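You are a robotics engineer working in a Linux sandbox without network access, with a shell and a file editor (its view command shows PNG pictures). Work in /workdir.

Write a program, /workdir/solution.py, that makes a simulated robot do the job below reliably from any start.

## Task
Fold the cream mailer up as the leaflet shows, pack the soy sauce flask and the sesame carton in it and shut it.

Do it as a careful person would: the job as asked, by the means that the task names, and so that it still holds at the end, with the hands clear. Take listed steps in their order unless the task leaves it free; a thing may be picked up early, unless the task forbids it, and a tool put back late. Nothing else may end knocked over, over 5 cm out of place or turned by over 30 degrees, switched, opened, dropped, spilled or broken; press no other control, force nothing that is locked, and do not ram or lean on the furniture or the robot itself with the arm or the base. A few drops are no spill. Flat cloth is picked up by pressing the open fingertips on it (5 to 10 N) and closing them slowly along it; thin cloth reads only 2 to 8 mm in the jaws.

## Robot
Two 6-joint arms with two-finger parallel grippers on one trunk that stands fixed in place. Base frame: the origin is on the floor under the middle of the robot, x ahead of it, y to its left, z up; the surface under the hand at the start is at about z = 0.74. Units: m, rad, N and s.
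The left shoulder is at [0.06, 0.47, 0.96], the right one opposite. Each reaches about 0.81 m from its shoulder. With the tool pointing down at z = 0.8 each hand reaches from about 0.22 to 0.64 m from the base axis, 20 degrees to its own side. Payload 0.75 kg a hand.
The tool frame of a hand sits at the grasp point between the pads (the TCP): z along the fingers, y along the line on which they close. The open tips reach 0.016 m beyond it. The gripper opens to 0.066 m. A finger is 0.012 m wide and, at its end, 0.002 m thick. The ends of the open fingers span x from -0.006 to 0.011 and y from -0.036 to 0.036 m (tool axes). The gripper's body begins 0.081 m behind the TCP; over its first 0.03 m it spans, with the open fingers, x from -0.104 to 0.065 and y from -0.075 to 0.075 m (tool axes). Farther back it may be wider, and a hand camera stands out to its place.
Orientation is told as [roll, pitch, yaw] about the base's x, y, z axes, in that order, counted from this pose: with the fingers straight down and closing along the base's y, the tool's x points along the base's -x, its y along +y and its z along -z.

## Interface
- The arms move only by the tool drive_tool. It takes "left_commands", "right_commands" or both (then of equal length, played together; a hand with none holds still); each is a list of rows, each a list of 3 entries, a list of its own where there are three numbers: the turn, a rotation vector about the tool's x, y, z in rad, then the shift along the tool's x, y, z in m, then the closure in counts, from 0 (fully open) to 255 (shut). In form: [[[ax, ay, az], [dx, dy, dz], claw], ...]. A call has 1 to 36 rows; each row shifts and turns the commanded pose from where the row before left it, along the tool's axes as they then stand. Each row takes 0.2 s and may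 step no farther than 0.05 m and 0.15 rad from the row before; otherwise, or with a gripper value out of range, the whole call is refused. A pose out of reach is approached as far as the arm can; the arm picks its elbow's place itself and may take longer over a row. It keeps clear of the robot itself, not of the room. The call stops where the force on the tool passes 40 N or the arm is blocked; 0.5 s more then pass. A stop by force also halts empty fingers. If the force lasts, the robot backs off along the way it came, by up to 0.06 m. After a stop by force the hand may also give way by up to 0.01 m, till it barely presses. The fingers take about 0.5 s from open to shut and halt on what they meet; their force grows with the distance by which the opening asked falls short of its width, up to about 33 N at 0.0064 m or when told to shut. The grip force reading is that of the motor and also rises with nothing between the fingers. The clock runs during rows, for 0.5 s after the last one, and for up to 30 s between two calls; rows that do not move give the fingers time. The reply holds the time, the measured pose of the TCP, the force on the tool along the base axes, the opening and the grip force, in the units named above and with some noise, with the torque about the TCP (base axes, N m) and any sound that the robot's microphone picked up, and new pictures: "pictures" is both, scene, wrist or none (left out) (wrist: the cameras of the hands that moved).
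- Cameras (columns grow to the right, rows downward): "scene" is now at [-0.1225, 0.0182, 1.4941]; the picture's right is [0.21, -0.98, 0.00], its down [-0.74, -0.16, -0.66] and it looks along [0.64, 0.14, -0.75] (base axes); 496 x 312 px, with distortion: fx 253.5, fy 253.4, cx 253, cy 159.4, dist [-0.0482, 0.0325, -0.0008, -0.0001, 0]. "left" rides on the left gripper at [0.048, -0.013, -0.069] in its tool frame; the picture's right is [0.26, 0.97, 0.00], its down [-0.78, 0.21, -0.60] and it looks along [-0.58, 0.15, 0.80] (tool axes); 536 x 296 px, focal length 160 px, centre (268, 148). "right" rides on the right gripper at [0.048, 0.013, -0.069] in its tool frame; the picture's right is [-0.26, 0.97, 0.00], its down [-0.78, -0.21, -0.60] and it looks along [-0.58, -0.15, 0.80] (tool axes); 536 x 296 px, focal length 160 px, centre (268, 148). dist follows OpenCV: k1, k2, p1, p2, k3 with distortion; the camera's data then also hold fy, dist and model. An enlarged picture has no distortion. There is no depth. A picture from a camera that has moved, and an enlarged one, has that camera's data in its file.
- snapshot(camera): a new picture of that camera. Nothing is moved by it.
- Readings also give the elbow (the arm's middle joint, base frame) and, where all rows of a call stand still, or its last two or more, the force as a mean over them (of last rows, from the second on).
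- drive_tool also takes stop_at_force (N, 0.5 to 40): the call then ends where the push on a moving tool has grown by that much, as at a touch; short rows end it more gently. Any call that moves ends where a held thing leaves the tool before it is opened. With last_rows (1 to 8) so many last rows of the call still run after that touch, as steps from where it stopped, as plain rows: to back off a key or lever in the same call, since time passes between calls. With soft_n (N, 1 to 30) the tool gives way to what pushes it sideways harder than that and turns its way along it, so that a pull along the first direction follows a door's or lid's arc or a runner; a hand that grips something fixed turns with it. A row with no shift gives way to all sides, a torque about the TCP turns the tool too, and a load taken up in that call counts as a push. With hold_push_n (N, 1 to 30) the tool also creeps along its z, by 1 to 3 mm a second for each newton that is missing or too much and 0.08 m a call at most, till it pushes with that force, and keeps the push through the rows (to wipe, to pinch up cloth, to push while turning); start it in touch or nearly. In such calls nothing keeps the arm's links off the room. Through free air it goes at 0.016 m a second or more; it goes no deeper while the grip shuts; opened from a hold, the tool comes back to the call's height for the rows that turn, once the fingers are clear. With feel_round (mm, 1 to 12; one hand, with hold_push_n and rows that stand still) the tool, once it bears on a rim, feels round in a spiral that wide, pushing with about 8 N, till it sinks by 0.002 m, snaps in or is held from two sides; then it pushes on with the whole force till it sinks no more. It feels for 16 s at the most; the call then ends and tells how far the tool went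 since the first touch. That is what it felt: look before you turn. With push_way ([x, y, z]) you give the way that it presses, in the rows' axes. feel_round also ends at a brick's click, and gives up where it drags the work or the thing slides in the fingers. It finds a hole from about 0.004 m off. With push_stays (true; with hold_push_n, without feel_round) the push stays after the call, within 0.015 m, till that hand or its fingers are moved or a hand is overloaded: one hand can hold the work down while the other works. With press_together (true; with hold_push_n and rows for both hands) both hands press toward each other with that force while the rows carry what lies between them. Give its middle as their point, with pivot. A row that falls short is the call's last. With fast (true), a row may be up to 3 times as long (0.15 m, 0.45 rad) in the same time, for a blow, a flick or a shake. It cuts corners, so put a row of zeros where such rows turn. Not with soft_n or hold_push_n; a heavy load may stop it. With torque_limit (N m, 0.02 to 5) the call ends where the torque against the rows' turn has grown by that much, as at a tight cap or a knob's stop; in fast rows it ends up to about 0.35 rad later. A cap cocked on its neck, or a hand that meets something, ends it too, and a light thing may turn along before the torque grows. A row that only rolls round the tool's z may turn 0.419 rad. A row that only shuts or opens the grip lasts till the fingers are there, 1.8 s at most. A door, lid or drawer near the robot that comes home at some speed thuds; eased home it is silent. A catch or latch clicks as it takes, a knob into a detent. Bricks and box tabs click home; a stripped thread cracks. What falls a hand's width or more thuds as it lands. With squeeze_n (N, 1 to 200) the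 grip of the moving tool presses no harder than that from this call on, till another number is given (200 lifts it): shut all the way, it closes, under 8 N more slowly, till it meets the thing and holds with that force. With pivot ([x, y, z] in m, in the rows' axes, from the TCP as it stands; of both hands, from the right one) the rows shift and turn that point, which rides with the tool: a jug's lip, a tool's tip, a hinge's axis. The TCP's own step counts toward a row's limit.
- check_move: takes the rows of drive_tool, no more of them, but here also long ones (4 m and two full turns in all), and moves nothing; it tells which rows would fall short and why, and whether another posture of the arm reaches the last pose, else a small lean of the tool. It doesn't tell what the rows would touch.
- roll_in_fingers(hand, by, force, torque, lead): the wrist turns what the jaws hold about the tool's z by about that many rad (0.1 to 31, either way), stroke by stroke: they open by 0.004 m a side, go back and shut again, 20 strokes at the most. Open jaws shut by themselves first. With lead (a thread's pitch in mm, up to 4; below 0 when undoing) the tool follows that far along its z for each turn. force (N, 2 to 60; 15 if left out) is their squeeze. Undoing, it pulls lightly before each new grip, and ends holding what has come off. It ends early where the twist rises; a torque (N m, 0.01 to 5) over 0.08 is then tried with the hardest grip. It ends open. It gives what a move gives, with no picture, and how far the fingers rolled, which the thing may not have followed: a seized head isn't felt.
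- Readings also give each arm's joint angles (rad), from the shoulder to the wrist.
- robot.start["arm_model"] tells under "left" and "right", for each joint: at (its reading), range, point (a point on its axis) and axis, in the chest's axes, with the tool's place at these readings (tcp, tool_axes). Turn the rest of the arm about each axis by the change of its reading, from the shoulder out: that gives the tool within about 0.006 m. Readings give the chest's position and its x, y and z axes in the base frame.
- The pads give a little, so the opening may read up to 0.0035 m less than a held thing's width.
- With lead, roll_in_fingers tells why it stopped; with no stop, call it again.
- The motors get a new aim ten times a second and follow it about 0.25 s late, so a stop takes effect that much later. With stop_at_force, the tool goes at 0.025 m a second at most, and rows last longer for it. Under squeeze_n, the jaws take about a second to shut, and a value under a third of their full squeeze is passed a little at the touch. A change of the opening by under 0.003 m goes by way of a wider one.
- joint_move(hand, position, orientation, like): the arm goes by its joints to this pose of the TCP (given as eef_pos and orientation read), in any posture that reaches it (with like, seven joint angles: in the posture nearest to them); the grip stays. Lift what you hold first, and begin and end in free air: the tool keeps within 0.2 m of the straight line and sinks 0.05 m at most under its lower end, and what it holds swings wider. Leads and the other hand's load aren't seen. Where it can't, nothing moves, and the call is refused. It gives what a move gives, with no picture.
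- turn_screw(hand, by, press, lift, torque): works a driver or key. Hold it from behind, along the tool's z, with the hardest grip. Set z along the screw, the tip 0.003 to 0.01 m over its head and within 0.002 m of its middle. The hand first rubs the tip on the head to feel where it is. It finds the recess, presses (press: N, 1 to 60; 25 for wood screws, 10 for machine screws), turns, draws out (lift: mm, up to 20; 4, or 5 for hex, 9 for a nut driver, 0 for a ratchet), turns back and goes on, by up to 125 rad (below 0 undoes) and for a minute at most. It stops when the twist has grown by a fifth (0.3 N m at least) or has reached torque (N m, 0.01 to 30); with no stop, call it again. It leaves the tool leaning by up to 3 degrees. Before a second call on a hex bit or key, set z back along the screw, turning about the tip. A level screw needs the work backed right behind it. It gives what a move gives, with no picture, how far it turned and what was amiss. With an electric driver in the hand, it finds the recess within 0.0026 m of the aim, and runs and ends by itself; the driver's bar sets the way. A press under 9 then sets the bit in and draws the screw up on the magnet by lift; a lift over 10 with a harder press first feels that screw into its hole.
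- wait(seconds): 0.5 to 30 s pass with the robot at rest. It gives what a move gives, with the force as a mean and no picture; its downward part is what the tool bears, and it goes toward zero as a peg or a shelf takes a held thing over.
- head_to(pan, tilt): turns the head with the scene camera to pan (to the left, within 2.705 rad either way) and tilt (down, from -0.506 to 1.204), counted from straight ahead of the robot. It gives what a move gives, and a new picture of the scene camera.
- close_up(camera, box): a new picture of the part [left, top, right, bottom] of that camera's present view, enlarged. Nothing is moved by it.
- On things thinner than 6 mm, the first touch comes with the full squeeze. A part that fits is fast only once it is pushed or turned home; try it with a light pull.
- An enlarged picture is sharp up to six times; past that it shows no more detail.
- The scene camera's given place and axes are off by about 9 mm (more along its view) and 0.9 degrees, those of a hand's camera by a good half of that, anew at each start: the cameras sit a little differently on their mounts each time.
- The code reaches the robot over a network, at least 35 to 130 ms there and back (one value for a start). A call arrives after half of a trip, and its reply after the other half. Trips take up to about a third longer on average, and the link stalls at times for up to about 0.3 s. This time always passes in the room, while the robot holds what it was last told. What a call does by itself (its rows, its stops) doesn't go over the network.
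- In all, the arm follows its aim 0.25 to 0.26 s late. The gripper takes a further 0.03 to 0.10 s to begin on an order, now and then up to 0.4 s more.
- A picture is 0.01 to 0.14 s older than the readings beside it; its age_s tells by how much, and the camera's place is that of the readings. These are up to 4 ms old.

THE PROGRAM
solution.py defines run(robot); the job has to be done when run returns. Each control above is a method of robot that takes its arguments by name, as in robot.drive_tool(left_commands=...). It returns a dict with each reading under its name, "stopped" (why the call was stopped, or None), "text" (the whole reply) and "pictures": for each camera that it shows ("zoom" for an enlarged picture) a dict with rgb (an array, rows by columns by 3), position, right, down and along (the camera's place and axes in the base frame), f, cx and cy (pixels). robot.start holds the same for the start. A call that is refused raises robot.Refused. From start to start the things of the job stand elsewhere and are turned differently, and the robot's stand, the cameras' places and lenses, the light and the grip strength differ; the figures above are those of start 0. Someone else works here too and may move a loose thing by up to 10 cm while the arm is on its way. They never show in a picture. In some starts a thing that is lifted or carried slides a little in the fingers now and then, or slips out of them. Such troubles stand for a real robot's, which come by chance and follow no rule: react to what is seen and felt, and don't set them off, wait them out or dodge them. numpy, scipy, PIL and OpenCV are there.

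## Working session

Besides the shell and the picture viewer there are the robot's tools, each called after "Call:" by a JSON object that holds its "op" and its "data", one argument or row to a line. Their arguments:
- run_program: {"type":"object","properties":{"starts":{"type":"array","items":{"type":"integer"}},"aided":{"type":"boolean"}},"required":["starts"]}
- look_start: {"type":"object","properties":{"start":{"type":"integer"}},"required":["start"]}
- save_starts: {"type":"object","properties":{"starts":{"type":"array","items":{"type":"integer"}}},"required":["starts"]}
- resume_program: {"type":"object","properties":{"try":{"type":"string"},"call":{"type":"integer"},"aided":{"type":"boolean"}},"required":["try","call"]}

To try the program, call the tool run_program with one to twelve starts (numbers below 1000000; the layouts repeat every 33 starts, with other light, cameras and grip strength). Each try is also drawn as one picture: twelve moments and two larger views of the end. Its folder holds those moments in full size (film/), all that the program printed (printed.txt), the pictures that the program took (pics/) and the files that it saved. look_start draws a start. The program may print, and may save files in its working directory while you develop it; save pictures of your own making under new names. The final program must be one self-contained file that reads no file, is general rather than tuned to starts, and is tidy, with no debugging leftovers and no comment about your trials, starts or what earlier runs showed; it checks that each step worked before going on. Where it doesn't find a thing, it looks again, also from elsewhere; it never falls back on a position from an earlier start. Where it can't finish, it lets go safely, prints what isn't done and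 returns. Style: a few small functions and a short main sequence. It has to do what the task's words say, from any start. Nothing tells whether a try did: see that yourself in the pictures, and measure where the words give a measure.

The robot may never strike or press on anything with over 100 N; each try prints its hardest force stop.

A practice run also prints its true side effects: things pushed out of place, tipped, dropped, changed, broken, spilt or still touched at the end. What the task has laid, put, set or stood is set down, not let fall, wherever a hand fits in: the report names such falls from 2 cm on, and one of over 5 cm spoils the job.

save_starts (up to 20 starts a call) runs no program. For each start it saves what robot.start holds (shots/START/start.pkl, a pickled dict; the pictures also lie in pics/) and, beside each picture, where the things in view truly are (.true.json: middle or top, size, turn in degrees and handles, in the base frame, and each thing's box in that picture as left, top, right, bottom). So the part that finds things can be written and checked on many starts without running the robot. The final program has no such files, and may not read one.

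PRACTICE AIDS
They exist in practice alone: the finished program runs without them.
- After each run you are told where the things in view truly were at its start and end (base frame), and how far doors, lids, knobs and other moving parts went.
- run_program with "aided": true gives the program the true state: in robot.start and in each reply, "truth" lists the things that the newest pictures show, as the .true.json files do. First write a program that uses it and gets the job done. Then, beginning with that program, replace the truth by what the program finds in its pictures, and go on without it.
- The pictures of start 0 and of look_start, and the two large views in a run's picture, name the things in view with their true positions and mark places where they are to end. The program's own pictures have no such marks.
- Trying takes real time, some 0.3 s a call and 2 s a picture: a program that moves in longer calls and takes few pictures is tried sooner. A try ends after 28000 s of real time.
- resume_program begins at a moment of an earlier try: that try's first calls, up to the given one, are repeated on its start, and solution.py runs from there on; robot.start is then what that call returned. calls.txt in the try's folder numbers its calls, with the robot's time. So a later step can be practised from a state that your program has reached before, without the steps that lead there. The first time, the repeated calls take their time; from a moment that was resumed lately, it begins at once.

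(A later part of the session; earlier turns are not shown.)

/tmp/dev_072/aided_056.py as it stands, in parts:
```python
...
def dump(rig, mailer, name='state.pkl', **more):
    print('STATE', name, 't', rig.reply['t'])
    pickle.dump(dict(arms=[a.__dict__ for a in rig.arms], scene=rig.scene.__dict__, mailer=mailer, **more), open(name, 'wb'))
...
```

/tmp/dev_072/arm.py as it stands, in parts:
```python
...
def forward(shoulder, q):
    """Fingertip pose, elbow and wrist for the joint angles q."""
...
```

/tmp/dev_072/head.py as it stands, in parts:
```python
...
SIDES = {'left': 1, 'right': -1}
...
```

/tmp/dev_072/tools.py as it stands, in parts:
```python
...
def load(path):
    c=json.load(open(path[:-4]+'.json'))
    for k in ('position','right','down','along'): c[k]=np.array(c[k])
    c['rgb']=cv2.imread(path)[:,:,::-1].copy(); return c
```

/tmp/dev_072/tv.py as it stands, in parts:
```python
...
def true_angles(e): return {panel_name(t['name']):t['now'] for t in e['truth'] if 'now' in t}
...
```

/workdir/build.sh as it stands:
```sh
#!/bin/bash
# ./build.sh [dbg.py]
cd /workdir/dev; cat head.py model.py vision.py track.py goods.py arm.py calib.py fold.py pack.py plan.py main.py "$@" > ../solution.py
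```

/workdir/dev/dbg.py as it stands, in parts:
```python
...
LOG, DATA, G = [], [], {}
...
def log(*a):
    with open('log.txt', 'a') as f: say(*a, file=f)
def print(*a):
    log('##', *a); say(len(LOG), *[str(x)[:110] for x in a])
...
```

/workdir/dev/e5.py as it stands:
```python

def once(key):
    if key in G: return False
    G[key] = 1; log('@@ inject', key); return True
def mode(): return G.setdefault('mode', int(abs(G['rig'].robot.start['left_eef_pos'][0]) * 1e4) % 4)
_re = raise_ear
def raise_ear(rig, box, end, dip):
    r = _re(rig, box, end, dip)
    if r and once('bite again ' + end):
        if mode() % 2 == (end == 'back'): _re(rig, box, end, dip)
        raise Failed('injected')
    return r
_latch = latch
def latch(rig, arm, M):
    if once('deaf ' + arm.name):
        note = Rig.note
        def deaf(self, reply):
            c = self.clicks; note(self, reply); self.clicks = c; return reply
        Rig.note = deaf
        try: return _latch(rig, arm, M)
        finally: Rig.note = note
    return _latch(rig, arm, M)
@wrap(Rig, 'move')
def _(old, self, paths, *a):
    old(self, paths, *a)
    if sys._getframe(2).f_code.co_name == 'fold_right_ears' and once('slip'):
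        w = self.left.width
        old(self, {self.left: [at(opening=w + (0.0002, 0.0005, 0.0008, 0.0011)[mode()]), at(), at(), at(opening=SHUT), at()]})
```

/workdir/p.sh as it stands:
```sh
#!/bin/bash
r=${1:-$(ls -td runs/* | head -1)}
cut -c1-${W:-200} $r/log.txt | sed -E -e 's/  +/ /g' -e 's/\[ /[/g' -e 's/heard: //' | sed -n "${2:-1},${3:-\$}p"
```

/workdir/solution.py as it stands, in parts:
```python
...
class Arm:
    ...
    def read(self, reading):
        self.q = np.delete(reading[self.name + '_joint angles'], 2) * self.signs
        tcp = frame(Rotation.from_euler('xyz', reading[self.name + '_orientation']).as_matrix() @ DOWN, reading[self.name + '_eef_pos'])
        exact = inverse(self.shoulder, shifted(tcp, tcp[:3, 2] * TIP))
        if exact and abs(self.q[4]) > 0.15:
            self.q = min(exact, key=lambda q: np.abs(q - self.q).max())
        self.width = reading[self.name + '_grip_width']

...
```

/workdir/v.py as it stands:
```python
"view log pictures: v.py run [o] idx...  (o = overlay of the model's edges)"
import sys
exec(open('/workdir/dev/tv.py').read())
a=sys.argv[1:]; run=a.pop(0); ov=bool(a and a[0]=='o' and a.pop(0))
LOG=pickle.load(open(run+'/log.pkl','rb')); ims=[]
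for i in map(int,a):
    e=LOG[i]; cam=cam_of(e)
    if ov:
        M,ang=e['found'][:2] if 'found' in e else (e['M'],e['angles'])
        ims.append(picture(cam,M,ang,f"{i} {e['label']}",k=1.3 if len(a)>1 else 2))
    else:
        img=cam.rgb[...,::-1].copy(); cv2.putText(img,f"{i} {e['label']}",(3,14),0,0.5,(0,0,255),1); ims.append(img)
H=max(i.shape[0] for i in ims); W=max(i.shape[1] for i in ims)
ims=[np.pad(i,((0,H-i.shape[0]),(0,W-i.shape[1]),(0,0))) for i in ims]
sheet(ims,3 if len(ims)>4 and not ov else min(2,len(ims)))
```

```bash
cd /workdir && grep -il "slip\|thud" runs/06*/printed.txt runs/07*/printed.txt runs/06*/log.txt runs/07*/log.txt 2>/dev/null | sort | head -40; cat dev/pack.py
```

```text
runs/066_start204/log.txt
runs/066_start204/printed.txt
runs/066_start238/log.txt
runs/066_start238/printed.txt
runs/066_start4/log.txt
runs/066_start4/printed.txt
runs/073_start18/log.txt
runs/073_start18/printed.txt
runs/073_start330/log.txt
runs/073_start330/printed.txt
runs/073_start331/log.txt
runs/073_start331/printed.txt
runs/073_start341/log.txt
runs/073_start341/printed.txt

# ---------------------------------------------------------------- packing

ITEM_GRIP = tool((0.004, 0, 0.008), lean(27, 0), UP)


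def seat(level):
    """Where an item is let go: along the box, this high over the table."""
    return frame(ry(np.radians(-6)) @ rz(np.pi / 2), (0.003, 0, level))


def choose_grip(arm, pose):
    """The grip from either end of an item; the hand leans sideways as far as it must to reach."""
    grips = [(abs(tilt), pose @ frame(rz(end)) @ ITEM_GRIP @ frame(rx(np.radians(tilt))))
             for end in (0, np.pi) for tilt in range(-16, 17, 4)]
    merits = [min(arm.ease(T), arm.ease(shifted(T, 0.09 * UP)), 0.25) - 0.008 * tilt + 0.01 * arm.ease(T) for tilt, T in grips]
    return grips[np.argmax(merits)][1]


def holds_item(arm):
    return 0.044 < arm.width < 0.057


def pick(rig, item):
    arm = rig.right
    park(rig, arm)
    pose = item.find(rig)
    grip = choose_grip(arm, pose)
    rig.jump(arm, shifted(grip, (0.12 if arm.ease(shifted(grip, 0.12 * UP)) > 0.03 else 0.09) * UP))
    rig.move({arm: [at(shifted(grip, 0.04 * UP), OPEN)]})
    require(item.lies_at(rig.hand_view(arm), pose) or item.lies_at(close_view(rig, pose), pose), f'the {item.name} is not where it was')
    rig.move({arm: [shifted(grip, 0.015 * UP), grip]})
    rig.move({arm: PINCH})
    require(holds_item(arm), f'the {item.name} is not in the jaws')
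    arm.rest = grip
    rig.move({arm: [shifted(grip, 0.02 * UP), shifted(grip, 0.09 * UP)]})


def way_in(M, level):
    """The way points from beside the box, over its wall and down to where an item is let go."""
    T = M @ seat(level) @ ITEM_GRIP
    over = shifted(T, M[:3, :3] @ (-0.018, 0, 0.095 - level))
    return [shifted(over, -0.15 * M[:3, 1]), over, shifted(T, (0.055 - level) * UP - 0.003 * M[:3, 0]), T]


def put(rig, box, item, level):
    arm = rig.right
    rig.move({arm: way_in(box.look(), level)[:2]})
    way = way_in(box.look(), level)
    require(holds_item(arm), f'the {item.name} slipped')
    rig.move({arm: way[1:]})
    arm.rest = None
    rig.move({arm: [at(opening=min(arm.width + 0.011, OPEN)), at(), at()]})
    rig.move({arm: way[-2::-1]})


def packed(box, item, level):
    """Whether the item's coloured patch shows inside the box."""
    M = box.look()
    cells = np.argwhere(item.coloured(*colour_map(box.picture(0), level + item.height)))
    points = apply(np.linalg.inv(M), np.c_[AREA + CELL * cells, np.full(len(cells), TABLE)])
    return np.all(np.abs(points[:, :2]) < (0.05, 0.085), 1).sum() * CELL ** 2 > 0.3 * item.patch


def pack(rig, box, stage, item, level, drop):
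    """Lay the item in the box at this level; it is let go a little higher."""
    bring_box(rig, box, stage)
    if not packed(box, item, level):
        pick(rig, item)
        put(rig, box, item, level + drop)
        require(packed(box, item, level), f'the {item.name} is not in the mailer')


# ---------------------------------------------------------------- shutting

WALL = 88
BOX_PIN = tool((-0.033, -0.0895, 0.071), lean(62, 90), UP)
TUCK = ((4, 50), (12, 50), (20, 50), (28, 52), (35, 56), (39, 70), (42, 85),      # the angles of the lid and the flap
        (45, 98), (48, 108), (51, 112), (56, 112), (60, 112), (64, 111), (68, 108))


def wing_grip(M, side, angle, out=0.0, up=0.0):
    """The hand at a lid wing that is folded by this angle: one finger on the wing, the other behind the lid."""
    s = SIDES[side]
    panels = folded({'back': WALL, side + ' wing': angle})
    front = apply(panels[side + ' wing'], (0.194, s * 0.128, -np.interp(angle, (40, 100), (0.003, 0))))
    back = apply(panels['lid'], (0.194, 0, -np.interp(angle, (0, 60, 110, 150), (0, 0.012, 0.008, 0))))
    opening = max(back[0] - front[0], SHUT)
    return at(M @ tool(front + (opening / 2, s * out, up), lean(68, -s * 90), UP), opening)


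def fold_wing(rig, box, arm):
    """Fold a wing flat against the lid and keep both in the jaws."""
    M, side = box.pose, arm.name
    rig.move({arm: [wing_grip(M, side, -35, 0.07, 0.03), wing_grip(M, side, -35), wing_grip(M, side, -10)]})
    rig.insist(arm, [wing_grip(M, side, angle) for angle in range(15, 151, 15)])
    arm.bias = 0.0
    rig.move({arm: [at(), wing_grip(M, side, 165), wing_grip(M, side, 175), *PINCH]})
    require(0.0045 < arm.width < 0.012, f'the {side} wing is not folded')
    box.expect({side + ' wing': 102}, lock=True)


def flap_grip(flap):
    return folded({'back': WALL, 'flap': flap})['flap'] @ tool((0.273, 0.06, CARD / 2), -LEFT, AHEAD)


def crease_flap(rig, box):
    arm, M, start = rig.left, box.pose, box.bend('flap')
    grip = M @ flap_grip(start)
    rig.move({arm: [at(backed(grip, 0.1), OPEN), backed(grip, 0.045), grip, *PINCH]})
    require(arm.width > PINCHED, 'the flap is not in the jaws')
    rig.move({arm: [M @ flap_grip(angle) for angle in range(10, 131, 15) if angle > start]})
    require(arm.width > PINCHED, 'the flap slipped')
    rig.move({arm: [M @ flap_grip(angle) for angle in (110, 90, 70)] + [at(opening=0.035), at(), backed(M @ flap_grip(70), 0.1)]})
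    box.expect({'flap': 63})
    box.look('flap', held=True)
    require(box['flap'] > 50, 'the flap is not folded')


def fold_wings_and_flap(rig, box, stage):
    """One hand holds the lid while the other folds."""
    L, R = rig.arms
    box.look()
    if box['flap'] < 50:
        bring_box(rig, box, stage)
    take_lid(rig, box, L, WALL)
    rig.move({L: [at(press=10), at(press=20)]})
    box.look(held=True)
    fold_wing(rig, box, R)
    rig.move({L: leave_lid(L), R: [at(press=10), at(press=20)]})
    box.look(held=True)
    if box['flap'] < 50:
        crease_flap(rig, box)
    fold_wing(rig, box, L)
    rig.move({arm: [at(press=0)] + [wing_grip(box.pose, arm.name, angle) for angle in (160, 140, 120, 100, 80)] +
              [wing_grip(box.pose, arm.name, 80, 0.08, 0.02)] for arm in rig.arms})


def tuck_grip(M, lid, flap, tilt=None):
    """The left hand astride the lid's front crease: one finger on the flap, the other on the lid.

    With a tilt given, the jaws are open and only the finger on the lid is placed."""
    panels = folded({'back': np.interp(lid, (0, 15), (85, 91)), 'lid': lid, 'flap': flap})
    front, back = apply(panels['flap'], (0.2756, 0, 0)), apply(panels['lid'], (0.2076, 0, 0))
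    span = back - front
    opening = OPEN if tilt is not None else min(np.linalg.norm(span), OPEN)
    tilt = np.arctan2(span[2], span[0]) if tilt is None else np.radians(tilt)
    hand = tool((-opening / 2, 0, 0), lean(np.interp(np.degrees(tilt), (-45, 0), (46, 5)), -90), LEFT)
    return at(M @ frame(ry(-tilt), back) @ hand, opening)


def tuck_entry(lid):
    """The left hand's way round the lid's edge, to where it stands astride the front crease."""
    start = tuck_grip(np.eye(4), max(lid - 9, -4), 45)[0]
    behind = shifted(backed(start, 0.04), 0.01 * UP)
    return [shifted(behind, (0, 0.15, 0.03)), behind, start]


def tuck_flap(rig, box):
    """Bring the lid down, squeezing the flap in behind the front wall. A lid that is low with the flap outside is first raised."""
    arm, M, lid = rig.left, box.pose, box.bend('lid')
    rig.move({arm: [at(M @ T, OPEN) for T in tuck_entry(lid)]})
    rig.insist(arm, [tuck_grip(M, *angles) for angles in TUCK if angles[0] > (lid if lid > 62 else min(lid, 38))])
    arm.bias = 0.0
    rig.move({arm: [tuck_grip(M, 70, 98), tuck_grip(M, 71, 0, 18)]})


def shut_lid(rig, box):
    """The right hand pins the box by a wall while the left one tucks the flap in; then that hand presses the lid home."""
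    L, R = rig.arms
    box.look('lid')
    rig.touch(R, hover(rig, box, R, shifted(BOX_PIN, (0, -0.04, 0.04)), 0.03) @ BOX_PIN)
    rig.move({R: [at(press=10), at(press=20)]})
    M = box.look()
    tuck_flap(rig, box)
    rig.move({L: [tuck_grip(M, 76, 0, 10)], R: [at(press=0), shifted(R.aim, -0.05 * M[:3, 1] + 0.03 * UP)]})
    rig.move({L: [tuck_grip(M, lid, 90, tilt) for lid, tilt in ((82, 3), (88, -3), (92, -5))] + [at(press=5)]})
    box.expect({'back': 90.5, 'lid': 91, 'flap': 88})
    rig.wait(8)
    rig.move({L: [at(shifted(L.aim, 0.03 * UP), press=0), shifted(L.aim, 0.12 * UP)]})
    for arm in rig.arms:
        park(rig, arm)
    box.look('lid')
    require(box['lid'] > 85, 'the lid is not shut')
```

```bash
cd /workdir && cp -r dev /tmp/dev_073 && ./build.sh dbg.py e5.py && python3 -c "import ast;ast.parse(open('solution.py').read())"
```

```text
(no output)
```

Call:
{"op": "run_program", "data": {
  "starts": [330,18,7],
  "aided": true
}}

```text
start 330: the program ran to its end; ended at 847 s after 417 calls; force stops 2, the hardest at 40 N; side effects: none; picture: runs/074_start330/film.png
truly, at the start (base frame, m): cream mailer middle [0.381, 0.134, 0.741], turned -63.0 degrees; soy sauce flask middle [0.408, -0.181, 0.759], turned -7.0 degrees; cream mailer inside top [0.385, 0.136, 0.743], turned -63.0 degrees; sesame carton middle [0.494, -0.194, 0.758], turned -14.0 degrees; yellow board middle [0.449, -0.191, 0.744], turned -10.0 degrees; cream mailer front wall middle [0.299, 0.092, 0.741], turned to 0.0 degrees (shut 90.0, open 0.0); cream mailer right inner wall middle [0.474, -0.049, 0.741], turned to 0.0 degrees (shut 90.0, open 0.0); cream mailer right front ear middle [0.355, -0.015, 0.741], turned to -0.0 degrees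 (shut 90.0, open 0.0); cream mailer left front ear middle [0.245, 0.201, 0.741], turned to -0.0 degrees (shut 90.0, open 0.0); cream mailer left outer wall middle [0.322, 0.252, 0.741], turned to -0.0 degrees (shut 90.0, open 0.0); cream mailer back wall middle [0.464, 0.176, 0.741], turned to -0.0 degrees (shut 90.0, open 0.0); cream mailer right wall top middle [0.458, -0.016, 0.741], turned to 0.0 degrees (shut 90.0, open 0.0); cream mailer right outer wall middle [0.441, 0.016, 0.741], turned to -0.0 degrees (shut 90.0, open 0.0); cream mailer left wall top middle [0.305, 0.285, 0.741], turned to 0.0 degrees (shut 90.0, open 0.0); cream mailer left back ear middle [0.408, 0.284, 0.741], turned to 0.0 degrees (shut 90.0, open 0.0); cream mailer right back ear middle [0.517, 0.067, 0.741], turned to 0.0 degrees (shut 90.0, open 0.0)
truly, at the end (base frame, m): cream mailer middle [0.352, 0.123, 0.741], turned -73.0 degrees; soy sauce flask middle [0.409, -0.184, 0.759], turned -9.0 degrees; cream mailer inside top [0.356, 0.124, 0.743], turned -73.0 degrees; sesame carton middle [0.494, -0.194, 0.758], turned -14.0 degrees; cream mailer left lid wing middle [0.389, 0.251, 0.866], turned to -0.4 degrees (shut 90.0, open 0.0); cream mailer left wall top middle [0.325, 0.214, 0.809], turned to 79.5 degrees (shut 90.0, open 0.0); cream mailer left outer wall middle [0.324, 0.217, 0.775], turned to 89.7 degrees (shut 90.0, open 0.0); cream mailer tuck flap middle [0.431, 0.146, 0.952], turned to -0.9 degrees (shut 90.0, open 0.0); cream mailer left inner wall middle [0.326, 0.21, 0.777], turned to 99.8 degrees (shut 90.0, open 0.0); cream mailer lid middle [0.421, 0.144, 0.865], turned to 0.1 degrees (shut 90.0, open 0.0); cream mailer back wall middle [0.412, 0.141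, 0.775], turned to 83.7 degrees (shut 90.0, open 0.0); yellow board middle [0.449, -0.191, 0.744], turned -10.0 degrees; cream mailer front wall middle [0.296, 0.106, 0.775], turned to 90.7 degrees (shut 90.0, open 0.0)
truly, parts that move: cream mailer front wall turns from 90 (shut) to 0 (open) degrees: 0 at the start, -0.2 to 143.3 on the way, 90.7 at the end; cream mailer right inner wall turns from 90 (shut) to 0 (open) degrees: 0 at the start, -37.1 to 11.9 on the way, 1.7 at the end; cream mailer right front ear turns from 90 (shut) to 0 (open) degrees: -0 at the start, -14.6 to 31.5 on the way, 11 at the end; cream mailer left front ear turns from 90 (shut) to 0 (open) degrees: -0 at the start, -14.4 to 161.4 on the way, 89.5 at the end; cream mailer left outer wall turns from 90 (shut) to 0 (open) degrees: -0 at the start, -0 to 90.4 on the way, 89.7 at the end; cream mailer back wall turns from 90 (shut) to 0 (open) degrees: -0 at the start, -0.1 to 143.9 on the way, 83.7 at the end; cream mailer right wall top turns from 90 (shut) to 0 (open) degrees: 0 at the start, -0.6 to 140 on the way, 74.8 at the end; cream mailer right outer wall turns from 90 (shut) to 0 (open) degrees: -0 at the start, -2.9 to 3.8 on the way, -0 at the end
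10 raise_wall: injected
19 raise_wall: injected
35 roll_left_side: the left tabs were not heard to click
43 roll_right_side: the mailer slipped
52 roll_right_side: the right tabs were not heard to click
63 roll_right_side: a move was stopped: stopped in row 8 (right hand): the force on the tool passed its limit at 
77 roll_right_side: the right front ear is not folded in
87 roll_right_side: a move was stopped: stopped in row 11 (right hand): the force on the tool passed its limit at
88 Not done: folding the mailer, packing the flask, packing the carton, shutting the mailer (a move was stopped:

start 18: the program ran to its end; ended at 577 s after 316 calls; force stops 0; side effects: none; picture: runs/074_start18/film.png
truly, at the start (base frame, m): cream mailer middle [0.337, 0.267, 0.741], turned -102.0 degrees; soy sauce flask middle [0.431, -0.107, 0.759], turned 165.0 degrees; cream mailer inside top [0.341, 0.266, 0.743], turned -102.0 degrees; sesame carton middle [0.347, -0.084, 0.758], turned 158.0 degrees; cream mailer right inner wall middle [0.293, 0.066, 0.741], turned to 0.0 degrees (shut 90.0, open 0.0); cream mailer right wall top middle [0.301, 0.102, 0.741], turned to 0.0 degrees (shut 90.0, open 0.0); yellow board middle [0.39, -0.093, 0.744], turned 162.0 degrees; cream mailer front wall middle [0.247, 0.286, 0.741], turned to 0.0 degrees (shut 90.0, open 0.0); cream mailer left outer wall middle [0.365, 0.396, 0.741], turned to -0.0 degrees (shut 90.0, open 0.0); cream mailer right outer wall middle [0.309, 0.138, 0.741], turned to -0.0 degrees (shut 90.0, open 0.0); cream mailer left front ear middle [0.273, 0.405, 0.741], turned to -0.0 degrees (shut 90.0, open 0.0); cream mailer back wall middle [0.427, 0.247, 0.741], turned to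 -0.0 degrees (shut 90.0, open 0.0); cream mailer left wall top middle [0.372, 0.432, 0.741], turned to 0.0 degrees (shut 90.0, open 0.0); cream mailer left back ear middle [0.451, 0.366, 0.741], turned to 0.0 degrees (shut 90.0, open 0.0); cream mailer right back ear middle [0.4, 0.129, 0.741], turned to 0.0 degrees (shut 90.0, open 0.0); cream mailer right front ear middle [0.222, 0.168, 0.741], turned to -0.0 degrees (shut 90.0, open 0.0)
truly, at the end (base frame, m): cream mailer middle [0.374, 0.148, 0.804], turned -83.0 degrees; soy sauce flask middle [0.431, -0.107, 0.759], turned 165.0 degrees; cream mailer inside top [0.376, 0.148, 0.8], turned -83.0 degrees; sesame carton middle [0.347, -0.084, 0.758], turned 158.0 degrees; cream mailer left outer wall middle [0.397, 0.25, 0.803], turned to 89.6 degrees (shut 90.0, open 0.0); cream mailer left inner wall middle [0.398, 0.243, 0.803], turned to 95.3 degrees (shut 90.0, open 0.0); cream mailer left back ear middle [0.399, 0.246, 0.768], turned to 89.5 degrees (shut 90.0, open 0.0); cream mailer front wall middle [0.403, 0.153, 0.868], turned to 83.8 degrees (shut 90.0, open 0.0); cream mailer left lid wing middle [0.489, 0.272, 0.742], turned to 1.4 degrees (shut 90.0, open 0.0); cream mailer back wall middle [0.412, 0.151, 0.745], turned to 86.0 degrees (shut 90.0, open 0.0)
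truly, parts that move: cream mailer right inner wall turns from 90 (shut) to 0 (open) degrees: 0 at the start, 0 to 1.1 on the way, 0.3 at the end; cream mailer right wall top turns from 90 (shut) to 0 (open) degrees: 0 at the start, -0.6 to 1.1 on the way, 0.2 at the end; cream mailer front wall turns from 90 (shut) to 0 (open) degrees: 0 at the start, 0 to 146.4 on the way, 83.8 at the end; cream mailer left outer wall turns from 90 (shut) to 0 (open) degrees: -0 at the start, -0 to 90.3 on the way, 89.6 at the end; cream mailer right outer wall turns from 90 (shut) to 0 (open) degrees: -0 at the start, -0.5 to 5.7 on the way, 0.3 at the end; cream mailer left front ear turns from 90 (shut) to 0 (open) degrees: -0 at the start, -22.4 to 154.1 on the way, 89.5 at the end; cream mailer back wall turns from 90 (shut) to 0 (open) degrees: -0 at the start, -0.2 to 145.6 on the way, 86 at the end; cream mailer left wall top turns from 90 (shut) to 0 (open) degrees: 0 at the start, -0.1 to 97.1 on the way, 84.1 at the end
8 raise_wall: injected
16 raise_wall: injected
33 roll_left_side: the left tabs were not heard to click
41 roll_right_side: the mailer slipped
48 roll_right_side: the mailer is not seen where and as it should be
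55 roll_right_side: the mailer is not seen where and as it should be
62 roll_right_side: the mailer is not seen where and as it should be
69 roll_right_side: the mailer is not seen where and as it should be
70 Not done: folding the mailer, packing the flask, packing the carton, shutting the mailer (the mailer is not se

start 7: the program ran to its end; ended at 825 s after 448 calls; force stops 0; side effects: none; picture: runs/074_start7/film.png
truly, at the start (base frame, m): cream mailer middle [0.321, 0.211, 0.741], turned -107.0 degrees; soy sauce flask middle [0.392, -0.279, 0.759], turned -145.0 degrees; cream mailer inside top [0.325, 0.21, 0.743], turned -107.0 degrees; sesame carton middle [0.32, -0.327, 0.758], turned -152.0 degrees; cream mailer right outer wall middle [0.281, 0.085, 0.741], turned to -0.0 degrees (shut 90.0, open 0.0); cream mailer back wall middle [0.409, 0.184, 0.741], turned to -0.0 degrees (shut 90.0, open 0.0); cream mailer front wall middle [0.233, 0.239, 0.741], turned to 0.0 degrees (shut 90.0, open 0.0); cream mailer right back ear middle [0.372, 0.068, 0.741], turned to 0.0 degrees (shut 90.0, open 0.0); cream mailer right inner wall middle [0.26, 0.016, 0.741], turned to 0.0 degrees (shut 90.0, open 0.0); cream mailer right wall top middle [0.27, 0.05, 0.741], turned to 0.0 degrees (shut 90.0, open 0.0); cream mailer right front ear middle [0.198, 0.123, 0.741], turned to -0.0 degrees (shut 90.0, open 0.0); cream mailer left outer wall middle [0.36, 0.337, 0.741], turned to -0.0 degrees (shut 90.0, open 0.0); cream mailer lid middle [0.496, 0.157, 0.741], turned to -0.0 degrees (shut 90.0, open 0.0); cream mailer left back ear middle [0.444, 0.3, 0.741], turned to 0.0 degrees (shut 90.0, open 0.0); cream mailer right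 lid wing middle [0.463, 0.05, 0.741], turned to 0.0 degrees (shut 90.0, open 0.0); cream mailer left front ear middle [0.27, 0.354, 0.741], turned to -0.0 degrees (shut 90.0, open 0.0)
truly, at the end (base frame, m): cream mailer middle [0.341, 0.132, 0.741], turned -75.0 degrees; soy sauce flask middle [0.34, 0.134, 0.754], turned 13.0 degrees; sesame carton middle [0.343, 0.136, 0.775], turned -165.0 degrees; cream mailer left wall top middle [0.317, 0.224, 0.809], turned to 84.8 degrees (shut 90.0, open 0.0); yellow board middle [0.355, -0.3, 0.744], turned -148.0 degrees; cream mailer left outer wall middle [0.316, 0.227, 0.775], turned to 89.6 degrees (shut 90.0, open 0.0); cream mailer left back ear middle [0.348, 0.232, 0.773], turned to 89.5 degrees (shut 90.0, open 0.0); cream mailer left inner wall middle [0.318, 0.221, 0.776], turned to 94.6 degrees (shut 90.0, open 0.0); cream mailer left front ear middle [0.282, 0.215, 0.776], turned to 89.5 degrees (shut 90.0, open 0.0); cream mailer left lid wing middle [0.321, 0.212, 0.782], turned to 101.2 degrees (shut 90.0, open 0.0); cream mailer lid middle [0.341, 0.132, 0.806], turned to 91.2 degrees (shut 90.0, open 0.0); cream mailer back wall middle [0.397, 0.147, 0.775], turned to 91.1 degrees (shut 90.0, open 0.0); cream mailer tuck flap middle [0.286, 0.118, 0.774], turned to 88.3 degrees (shut 90.0, open 0.0); cream mailer front wall middle [0.28, 0.116, 0.775], turned to 84.2 degrees (shut 90.0, open 0.0); teal t-shirt middle [0.637, -0.335, 0.781]
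truly, parts that move: cream mailer right outer wall turns from 90 (shut) to 0 (open) degrees: -0 at the start, -0.3 to 90.4 on the way, 89.6 at the end; cream mailer back wall turns from 90 (shut) to 0 (open) degrees: -0 at the start, -0 to 148.2 on the way, 91.1 at the end; cream mailer front wall turns from 90 (shut) to 0 (open) degrees: 0 at the start, -0.1 to 146.8 on the way, 84.2 at the end; cream mailer right back ear turns from 90 (shut) to 0 (open) degrees: 0 at the start, -27.9 to 143.6 on the way, 89.5 at the end; cream mailer right inner wall turns from 90 (shut) to 0 (open) degrees: 0 at the start, 0 to 109.4 on the way, 90.5 at the end; cream mailer right wall top turns from 90 (shut) to 0 (open) degrees: 0 at the start, -0.6 to 90.4 on the way, 88.8 at the end; cream mailer right front ear turns from 90 (shut) to 0 (open) degrees: -0 at the start, -24.5 to 147.2 on the way, 89.5 at the end; cream mailer left outer wall turns from 90 (shut) to 0 (open) degrees: -0 at the start, -0 to 90.4 on the way, 89.6 at the end
10 raise_wall: injected
16 raise_wall: injected
32 roll_left_side: the left tabs were not heard to click
40 roll_right_side: the mailer slipped
49 roll_right_side: the right tabs were not heard to click
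```

```bash
cd /workdir && W=200 ./p.sh runs/074_start330 | grep -v "held thing left" | sed -n '/inject slip/,$p' | cut -c1-160 | head -50; python3 v.py runs/074_start330 45 47 49 50 51 52 53 54 55
```

```text
@@ inject slip
## roll_right_side: the mailer slipped
43 before let_go 479s d=-20,-73,28.3 t1 | L-84,1,133 w0.0 
44 relocate 493s d=-20,-73,28.3 t1 | L-173,233,258 w25.1 fit 0.11 
45 relocate 493s d=-20,-73,28.3 t1 | L-173,233,258 w25.1 fit 0.95 
46 LOOK roll_right_side:1265 493s d=-1,0,0.1 t1 | fit 0.99 ro?3 
47 LOOK take_wall:1233 501s d=-1,-0,-0.3 t1 | L-33,93,98 w33.9 fit 0.74 
48 LOOK take_wall:1237 505s d=-0,0,-0.1 t0 | L-14,95,25 w8.5 fit 0.88 
49 LOOK fold_right_ears:1250 508s d=-0,1,0.2 t1 | L-14,95,25 w8.5 fit 0.82 
50 LOOK fold_right_ears:1254 526s d=0,0,-0.1 t2 rbe=84 | L-14,94,25 w8.6 R22,-168,95 w0.0 fit 0.74 rbe?84 
51 LOOK fold_right_ears:1254 543s d=1,0,-0.1 t3 rfe=14 | L-13,95,26 w8.5 R-30,-166,97 w0.0 fit 0.68 rfe?94 
@@ inject deaf right
## roll_right_side: the right tabs were not heard to click
52 before let_go 597s d=14,17,3.9 t0 ri=-23 rt=125 | L-7,109,19 w8.8 R8,-138,14 w15.9 
53 relocate 612s d=0,74,-1.5 t0 | fit 0.20 
54 relocate 612s d=0,74,-1.5 t0 | fit 0.91 
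55 LOOK roll_right_side:1265 612s d=-1,0,-0.1 t0 | fit 0.90 ro?2 
56 LOOK take_wall:1233 619s d=-0,0,-0.0 t0 | L-34,94,99 w34.1 fit 0.63 rfe?94 
57 LOOK take_wall:1237 623s d=-2,1,-0.1 t0 | L-20,96,22 w8.3 fit 0.75 rfe?94 
58 LOOK fold_right_ears:1250 627s d=-1,0,-0.0 t1 | L-19,95,23 w8.3 fit 0.67 rfe?96 
59 relocate 646s d=-2,-1,-0.0 t3 ri=-12 rt=77 | L-20,96,22 w8.2 R28,-164,101 w0.0 fit 0.73 
60 LOOK fold_right_ears:1254 646s d=-0,-0,-0.2 t2 | L-17,95,24 w8.2 R30,-166,98 w0.0 fit 0.63 rbe?83 rt?48 ri?55 
61 LOOK fold_right_ears:1254 666s d=1,-0,-0.3 t4 rt=71 | L-15,94,24 w8.7 R-33,-166,94 w0.0 fit 0.61 rfe?95 rt?48 ri?55 
 STOP row 8 (right ): the force on the tool passed its limit at 40 N (the re
62 FAILED _:1732 675s d=14,12,7.4 t0 ri=4 rt=90 | L-16,103,21 w9.5 R15,-104,107 w64.7 
## roll_right_side: a move was stopped: stopped in row 8 (right hand): the force on the tool passed its limit at 40 N (the readings are from after the stop); th
63 before let_go 675s d=12,11,6.2 t0 | L-16,103,21 w9.5 R15,-104,107 w64.7 
64 LOOK roll_right_side:1265 691s d=-0,1,0.2 t0 | fit 0.79 ro?0 
65 LOOK take_wall:1233 696s d=-0,0,0.2 t0 | L-34,93,97 w34.0 fit 0.68 rfe?95 
66 LOOK take_wall:1237 700s d=-1,0,0.0 t0 | L-18,95,25 w8.2 fit 0.67 rfe?95 
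67 relocate 703s d=-1,-0,-0.2 t0 | L-18,95,25 w8.2 fit 0.67 
68 relocate 703s d=-1,-1,-0.0 t0 | L-17,95,26 w8.2 fit 0.51 
69 relocate 703s d=-1,-1,-0.0 t0 | L-17,95,26 w8.2 fit 0.60 
70 LOOK fold_right_ears:1250 703s d=0,0,-0.2 t0 | L-17,97,26 w8.2 fit 0.61 rfe?102 
71 relocate 729s d=-1,-0,-0.6 t3 rt=78 | L-18,95,25 w8.7 R29,-162,102 w0.1 fit 0.54 
72 relocate 729s d=-1,-1,-0.5 t3 | L-18,95,25 w8.7 R29,-162,102 w0.1 fit 0.66 
73 LOOK fold_right_ears:1254 729s d=0,-0,-0.1 t3 | L-17,95,26 w8.7 R32,-162,100 w0.1 fit 0.59 rbe?84 rt?53 ri?55 
74 relocate 750s d=1,0,1.1 t3 ri=-2 f=91 rt=61 | L-18,95,25 w8.7 R-31,-163,95 w0.1 fit 0.55 
75 relocate 750s d=1,0,1.0 t3 | L-18,95,25 w8.7 R-31,-163,95 w0.1 fit 0.64 
76 LOOK fold_right_ears:1254 750s d=-0,0,-0.3 t3 | L-16,95,26 w8.7 R-34,-163,95 w0.1 fit 0.65 rfe?16 rt?55 ri?55 
## roll_right_side: the right front ear is not folded in
77 before let_go 750s d=-0,0,-0.3 t3 | L-16,95,26 w8.7 R-34,-163,95 w0.1 
78 LOOK roll_right_side:1265 772s d=-0,0,0.1 t0 | fit 0.89 ro?1 
79 LOOK take_wall:1233 776s d=-0,0,0.1 t0 | L-33,97,98 w33.7 fit 0.72 
80 LOOK take_wall:1237 780s d=-1,0,-0.0 t0 | L-17,95,23 w8.5 fit 0.78 
81 LOOK fold_right_ears:1250 783s d=0,0,-0.2 t0 | L-16,95,23 w8.5 fit 0.71 
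82 LOOK fold_right_ears:1254 802s d=0,0,0.1 t3 ri=2 rt=77 | L-13,94,24 w8.5 R36,-166,100 w0.1 fit 0.65 rbe?84 rt?54 ri?54 
83 relocate 818s d=-2,-0,0.7 t7 ri=-2 rt=61 | L-17,95,23 w8.6 R-34,-163,96 w0.1 fit 0.53 
84 relocate 818s d=-2,-1,0.5 t7 | L-17,95,23 w8.6 R-34,-163,96 w0.1 fit 0.62 
85 LOOK fold_right_ears:1254 818s d=-1,-0,-0.4 t7 | L-13,95,24 w8.6 R-35,-164,94 w0.1 fit 0.56 rfe?102 f?95 rt?55 ri?54 
```

View /tmp/a.png

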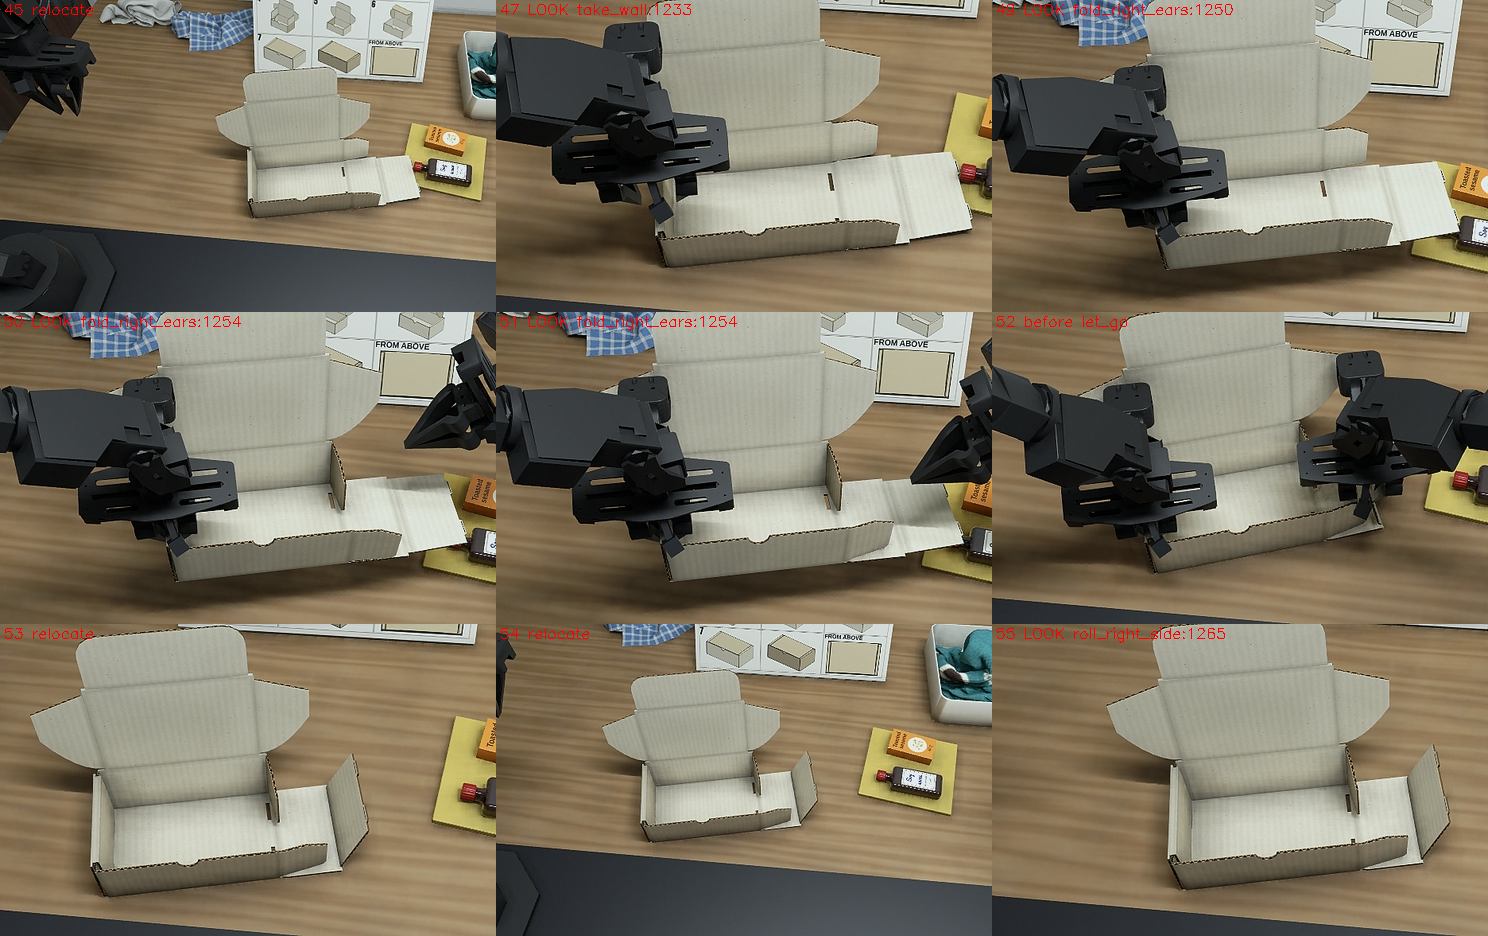

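```bash
cd /workdir && export OMP_NUM_THREADS=1 && cat > /tmp/t2.py <<'E'
exec(open('/workdir/dev/tv.py').read())
cases=[]
for r in sorted(glob.glob('/workdir/runs/0[67]*/log.pkl')):
    try: LOG=pickle.load(open(r,'rb'))
    except Exception as e: continue
    idx=[i for i,e in enumerate(LOG) if e['label'].startswith('LOOK fold_right_ears') and e['truth']]
    if not idx: continue
    s=''
    for i in idx:
        e=LOG[i]; a=true_angles(e); t=next(t['tilt'] for t in e['truth'] if t['name']=='cream mailer')
        s+=' [%d f%.0f rb%.0f rf%.0f t%.0f]'%(i,a.get('front',-99),a.get('right back ear',-99),a.get('right front ear',-99),t)
        cases.append((r.split('/')[-2],i,e))
    print(r.split('/')[-2],s[:170])
pickle.dump(cases,open('/tmp/cases.pkl','wb'))
E
python3 /tmp/t2.py | tail -52
```

```text
060_start0  [34 f88 rb87 rf-99 t2] [35 f88 rb-99 rf-56 t2]
060_start46  [39 f84 rb27 rf-99 t6] [45 f84 rb85 rf-99 t0] [46 f84 rb85 rf-46 t0] [52 f84 rb-99 rf-46 t1]
060_start9  [42 f85 rb78 rf11 t4] [43 f85 rb-99 rf87 t4]
062_start0  [34 f84 rb84 rf-99 t1] [35 f84 rb84 rf86 t2]
062_start15  [31 f87 rb84 rf-9 t1] [32 f87 rb84 rf88 t1]
062_start18  [38 f86 rb87 rf-99 t2] [39 f86 rb87 rf85 t2]
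062_start46  [40 f86 rb84 rf-6 t1] [41 f86 rb84 rf89 t1]
062_start9  [37 f87 rb84 rf-99 t2] [43 f87 rb88 rf-99 t0] [44 f87 rb-99 rf88 t1]
063_start102  [31 f85 rb84 rf-5 t2] [32 f85 rb84 rf86 t2]
063_start137  [31 f85 rb84 rf-99 t2] [32 f85 rb84 rf86 t2]
063_start170  [31 f85 rb85 rf-99 t1] [32 f85 rb-99 rf86 t1]
063_start238  [40 f84 rb85 rf-99 t2] [41 f84 rb85 rf86 t2]
063_start272  [35 f84 rb84 rf-99 t2] [36 f84 rb84 rf85 t2]
063_start34  [36 f86 rb86 rf-99 t1] [37 f86 rb86 rf85 t1]
063_start68  [35 f84 rb84 rf-99 t2] [36 f84 rb84 rf86 t2]
066_start204  [55 f85 rb88 rf-99 t1] [56 f85 rb88 rf85 t1]
066_start238  [53 f86 rb86 rf-99 t1] [54 f86 rb-99 rf86 t1]
066_start4  [48 f86 rb87 rf-99 t1] [49 f86 rb87 rf87 t1]
067_start42  [43 f86 rb84 rf-99 t2] [44 f86 rb84 rf86 t2]
067_start51  [42 f86 rb86 rf-99 t1] [43 f86 rb86 rf86 t2]
067_start7  [39 f86 rb85 rf-99 t1] [40 f86 rb85 rf88 t1]
068_start204  [43 f86 rb88 rf-99 t1] [44 f86 rb88 rf86 t2]
068_start36  [36 f84 rb85 rf-99 t1] [37 f84 rb85 rf86 t1]
068_start42  [39 f85 rb83 rf-12 t1] [40 f85 rb83 rf88 t2]
068_start45  [47 f84 rb84 rf-99 t1] [48 f84 rb84 rf85 t1]
068_start49  [37 f85 rb86 rf-99 t1] [38 f85 rb86 rf86 t2]
068_start7  [39 f86 rb85 rf-99 t1] [40 f86 rb85 rf87 t1]
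070_start10  [50 f86 rb84 rf-9 t1] [51 f86 rb84 rf87 t1]
070_start3  [50 f84 rb86 rf-99 t1] [51 f84 rb86 rf87 t2]
070_start8  [44 f84 rb86 rf-99 t1] [45 f84 rb86 rf86 t2]
071_start19  [46 f85 rb85 rf-99 t2] [47 f85 rb85 rf87 t2]
071_start2  [44 f84 rb86 rf-99 t1] [45 f84 rb86 rf86 t1]
071_start5  [46 f84 rb85 rf-5 t1] [47 f84 rb85 rf87 t2]
071_start6  [42 f85 rb85 rf-99 t1] [43 f85 rb85 rf85 t1]
072_start331  [47 f86 rb86 rf-99 t1] [48 f86 rb86 rf85 t1]
072_start334  [43 f86 rb87 rf-99 t1] [44 f86 rb87 rf86 t1]
072_start341  [51 f86 rb-99 rf86 t1]
072_start343  [42 f86 rb83 rf-7 t2] [43 f86 rb83 rf84 t2]
072_start344  [36 f85 rb85 rf-99 t4] [37 f85 rb-99 rf84 t4]
072_start345  [36 f85 rb85 rf-6 t5] [37 f85 rb85 rf81 t6]
072_start347  [36 f83 rb84 rf-99 t2] [37 f83 rb84 rf83 t2]
072_start348  [42 f84 rb86 rf-99 t2] [43 f84 rb86 rf84 t2]
072_start366  [36 f84 rb84 rf-7 t1] [37 f84 rb84 rf86 t2]
073_start330  [58 f84 rb-99 rf-4 t0] [59 f84 rb84 rf-99 t2] [60 f84 rb84 rf84 t2]
073_start331  [46 f84 rb-99 rf-8 t1] [47 f84 rb87 rf-99 t2] [48 f84 rb87 rf82 t2]
073_start341  [51 f85 rb-99 rf-9 t1] [52 f85 rb88 rf-99 t2] [53 f85 rb-99 rf85 t2]
074_start330  [49 f85 rb-99 rf-1 t1] [50 f85 rb84 rf-99 t2] [51 f86 rb-99 rf14 t3] [58 f84 rb83 rf12 t1] [60 f84 rb83 rf-99 t2] [61 f87 rb-99 rf15 t4] [70 f86 rb83 rf15 t0] [73 f86 rb
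074_start7  [46 f84 rb-99 rf-8 t1] [47 f84 rb85 rf-99 t1] [48 f84 rb-99 rf87 t1]
```

```bash
cd /workdir && export OMP_NUM_THREADS=1 && cat > /tmp/t3.py <<'E'
exec(open('/workdir/dev/tv.py').read())
import re
def show(run,t0,t1):
    D=pickle.load(open('/workdir/runs/%s/data.pkl'%run,'rb'))
    print(run)
    for d in D:
        if d[8] and t0<=d[8]<=t1:
            sh=np.array([0.06,0.47*SIDES[d[0]],0.96])
            A,B=forward(sh,d[1])[0],forward(sh,d[2])[0]
            print(d[0][0],'%.0f'%d[8],'pos',1000*B[:3,3],'cmd-act',1000*(A[:3,3]-B[:3,3]),'F',d[3],'w%.1f'%(1000*d[7]),np.degrees(d[1]-d[2]))
show('074_start330',526,544)
E
python3 /tmp/t3.py; grep -h "fold_right_ears" runs/073_start330/log.txt | cut -c1-150; echo "show('073_start330',582,599)" >> /tmp/t3.py;  python3 /tmp/t3.py | sed -n '/073_/,$p'; grep -h "place" runs/073_start330/log.txt runs/074_start330/log.txt
```

```text
074_start330
l 526 pos [310.4 192.9 876.5] cmd-act [ 1.8 -3.1 10. ] F [ 2.  -1.6 -1.8] w8.6 [-0.1 -1.4 -0.1  0.1 -0.1 -0.1]
r 526 pos [409.6 -44.  949.2] cmd-act [-0.7 -0.6 19.5] F [ 6.2  4.6 -4.1] w0.0 [-0.1 -2.1  0.1  0.2  0.4 -0.2]
l 533 pos [317.2 204.9 875.7] cmd-act [ -5.  -15.1  10.8] F [ 0.8  7.6 -0.2] w10.2 [-1.7 -1.3 -0.5 -0.2 -0.8  1.6]
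r 533 pos [352.5  23.4 875.6] cmd-act [-28.6  24.2  14. ] F [ -3.  -16.9   1.1] w0.0 [ 3.7 -0.5 -1.3  0.7  0.3  0. ]
l 540 pos [316.9 206.5 875.2] cmd-act [ -4.7 -16.6  11.3] F [-0.8  7.5 -1. ] w10.2 [-1.8 -1.3 -0.7 -0.3 -0.9  1.6]
r 540 pos [351.7  24.8 875.6] cmd-act [-27.8  22.8  14. ] F [ -1.1 -13.7   0.7] w0.0 [ 3.6 -0.6 -1.   0.8  0.3 -0. ]
l 543 pos [309.4 195.2 875.8] cmd-act [ 2.8 -5.3 10.7] F [-0.7  0.9 -3. ] w8.5 [-0.  -1.2 -0.6 -0.1 -0.1  0.1]
r 543 pos [358.  -52.2 949.3] cmd-act [ 0.4 -1.7 16.4] F [ 4.5  4.4 -2.3] w0.0 [-0.4 -1.8  0.1  0.3  0.6 -0.5]
58 LOOK fold_right_ears:1249 563s  d=-0,0,0.1 t0 | L-17,95,25 w8.5 fit 0.85 lt?83 li?97 
59 LOOK fold_right_ears:1253 582s  d=0,0,-0.0 t2 rbe=84 | L-16,94,26 w8.6 R20,-169,98 w0.0 fit 0.77 rbe?84 lt?83 li?97 
60 LOOK fold_right_ears:1253 598s  d=0,0,-0.1 t2 rfe=84 | L-15,95,26 w8.5 R-17,-164,96 w0.0 fit 0.75 rfe?85 lt?83 li?97 
073_start330
l 588 pos [306.5 194.1 878.6] cmd-act [ 2.5 -5.   7.9] F [ 0.1 -2.1 -2. ] w8.5 [-0.2 -0.7 -0.6  0.2 -0.1 -1. ]
r 588 pos [329.3  43.8 883.7] cmd-act [-4.8  6.6  8.3] F [-3.6 -4.6  1.6] w0.0 [ 0.7 -0.1 -1.2 -0.4  0.7  0.4]
l 596 pos [306.4 194.1 879. ] cmd-act [ 2.6 -5.   7.5] F [ 0.8 -0.6 -2.1] w8.5 [-0.1 -0.7 -0.6  0.2 -0.2 -1. ]
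r 596 pos [329.   44.3 883.1] cmd-act [-4.6  6.2  8.9] F [-2.5 -3.9  1.9] w0.0 [ 0.6 -0.3 -0.8  0.3  0.6 -0.4]
l 598 pos [306.8 194.2 879.1] cmd-act [ 2.2 -5.1  7.4] F [ 1.1 -1.4 -1.4] w8.5 [-0.2 -0.7 -0.6  0.2 -0.1 -0.7]
r 598 pos [362.9 -50.1 952.4] cmd-act [-3.  -0.3 16. ] F [ 5.7  4.1 -2.8] w0.0 [ 0.1 -2.2  0.6  0.4 -0.1  0.1]
  place [0.43 0.18] -15.0 ease 0.35 clear 0.019 from 0.35
  place [0.391 0.184] -13.0 ease 0.18 clear 0.018 from 0.18
  place [0.355 0.115] 13.0 ease 0.25 clear 0.033 from 0.25
  place [0.379 0.154] 33.0 ease 0.17 clear 0.010 from 0.07
  place [0.362 0.124] 17.0 ease 0.19 clear 0.041 from -0.06
  place [0.43 0.18] -15.0 ease 0.35 clear 0.019 from 0.35
  place [0.391 0.184] -13.0 ease 0.19 clear 0.017 from 0.18
  place [0.355 0.115] 13.0 ease 0.25 clear 0.033 from 0.25
  place [0.379 0.154] 33.0 ease 0.17 clear 0.010 from 0.07
```

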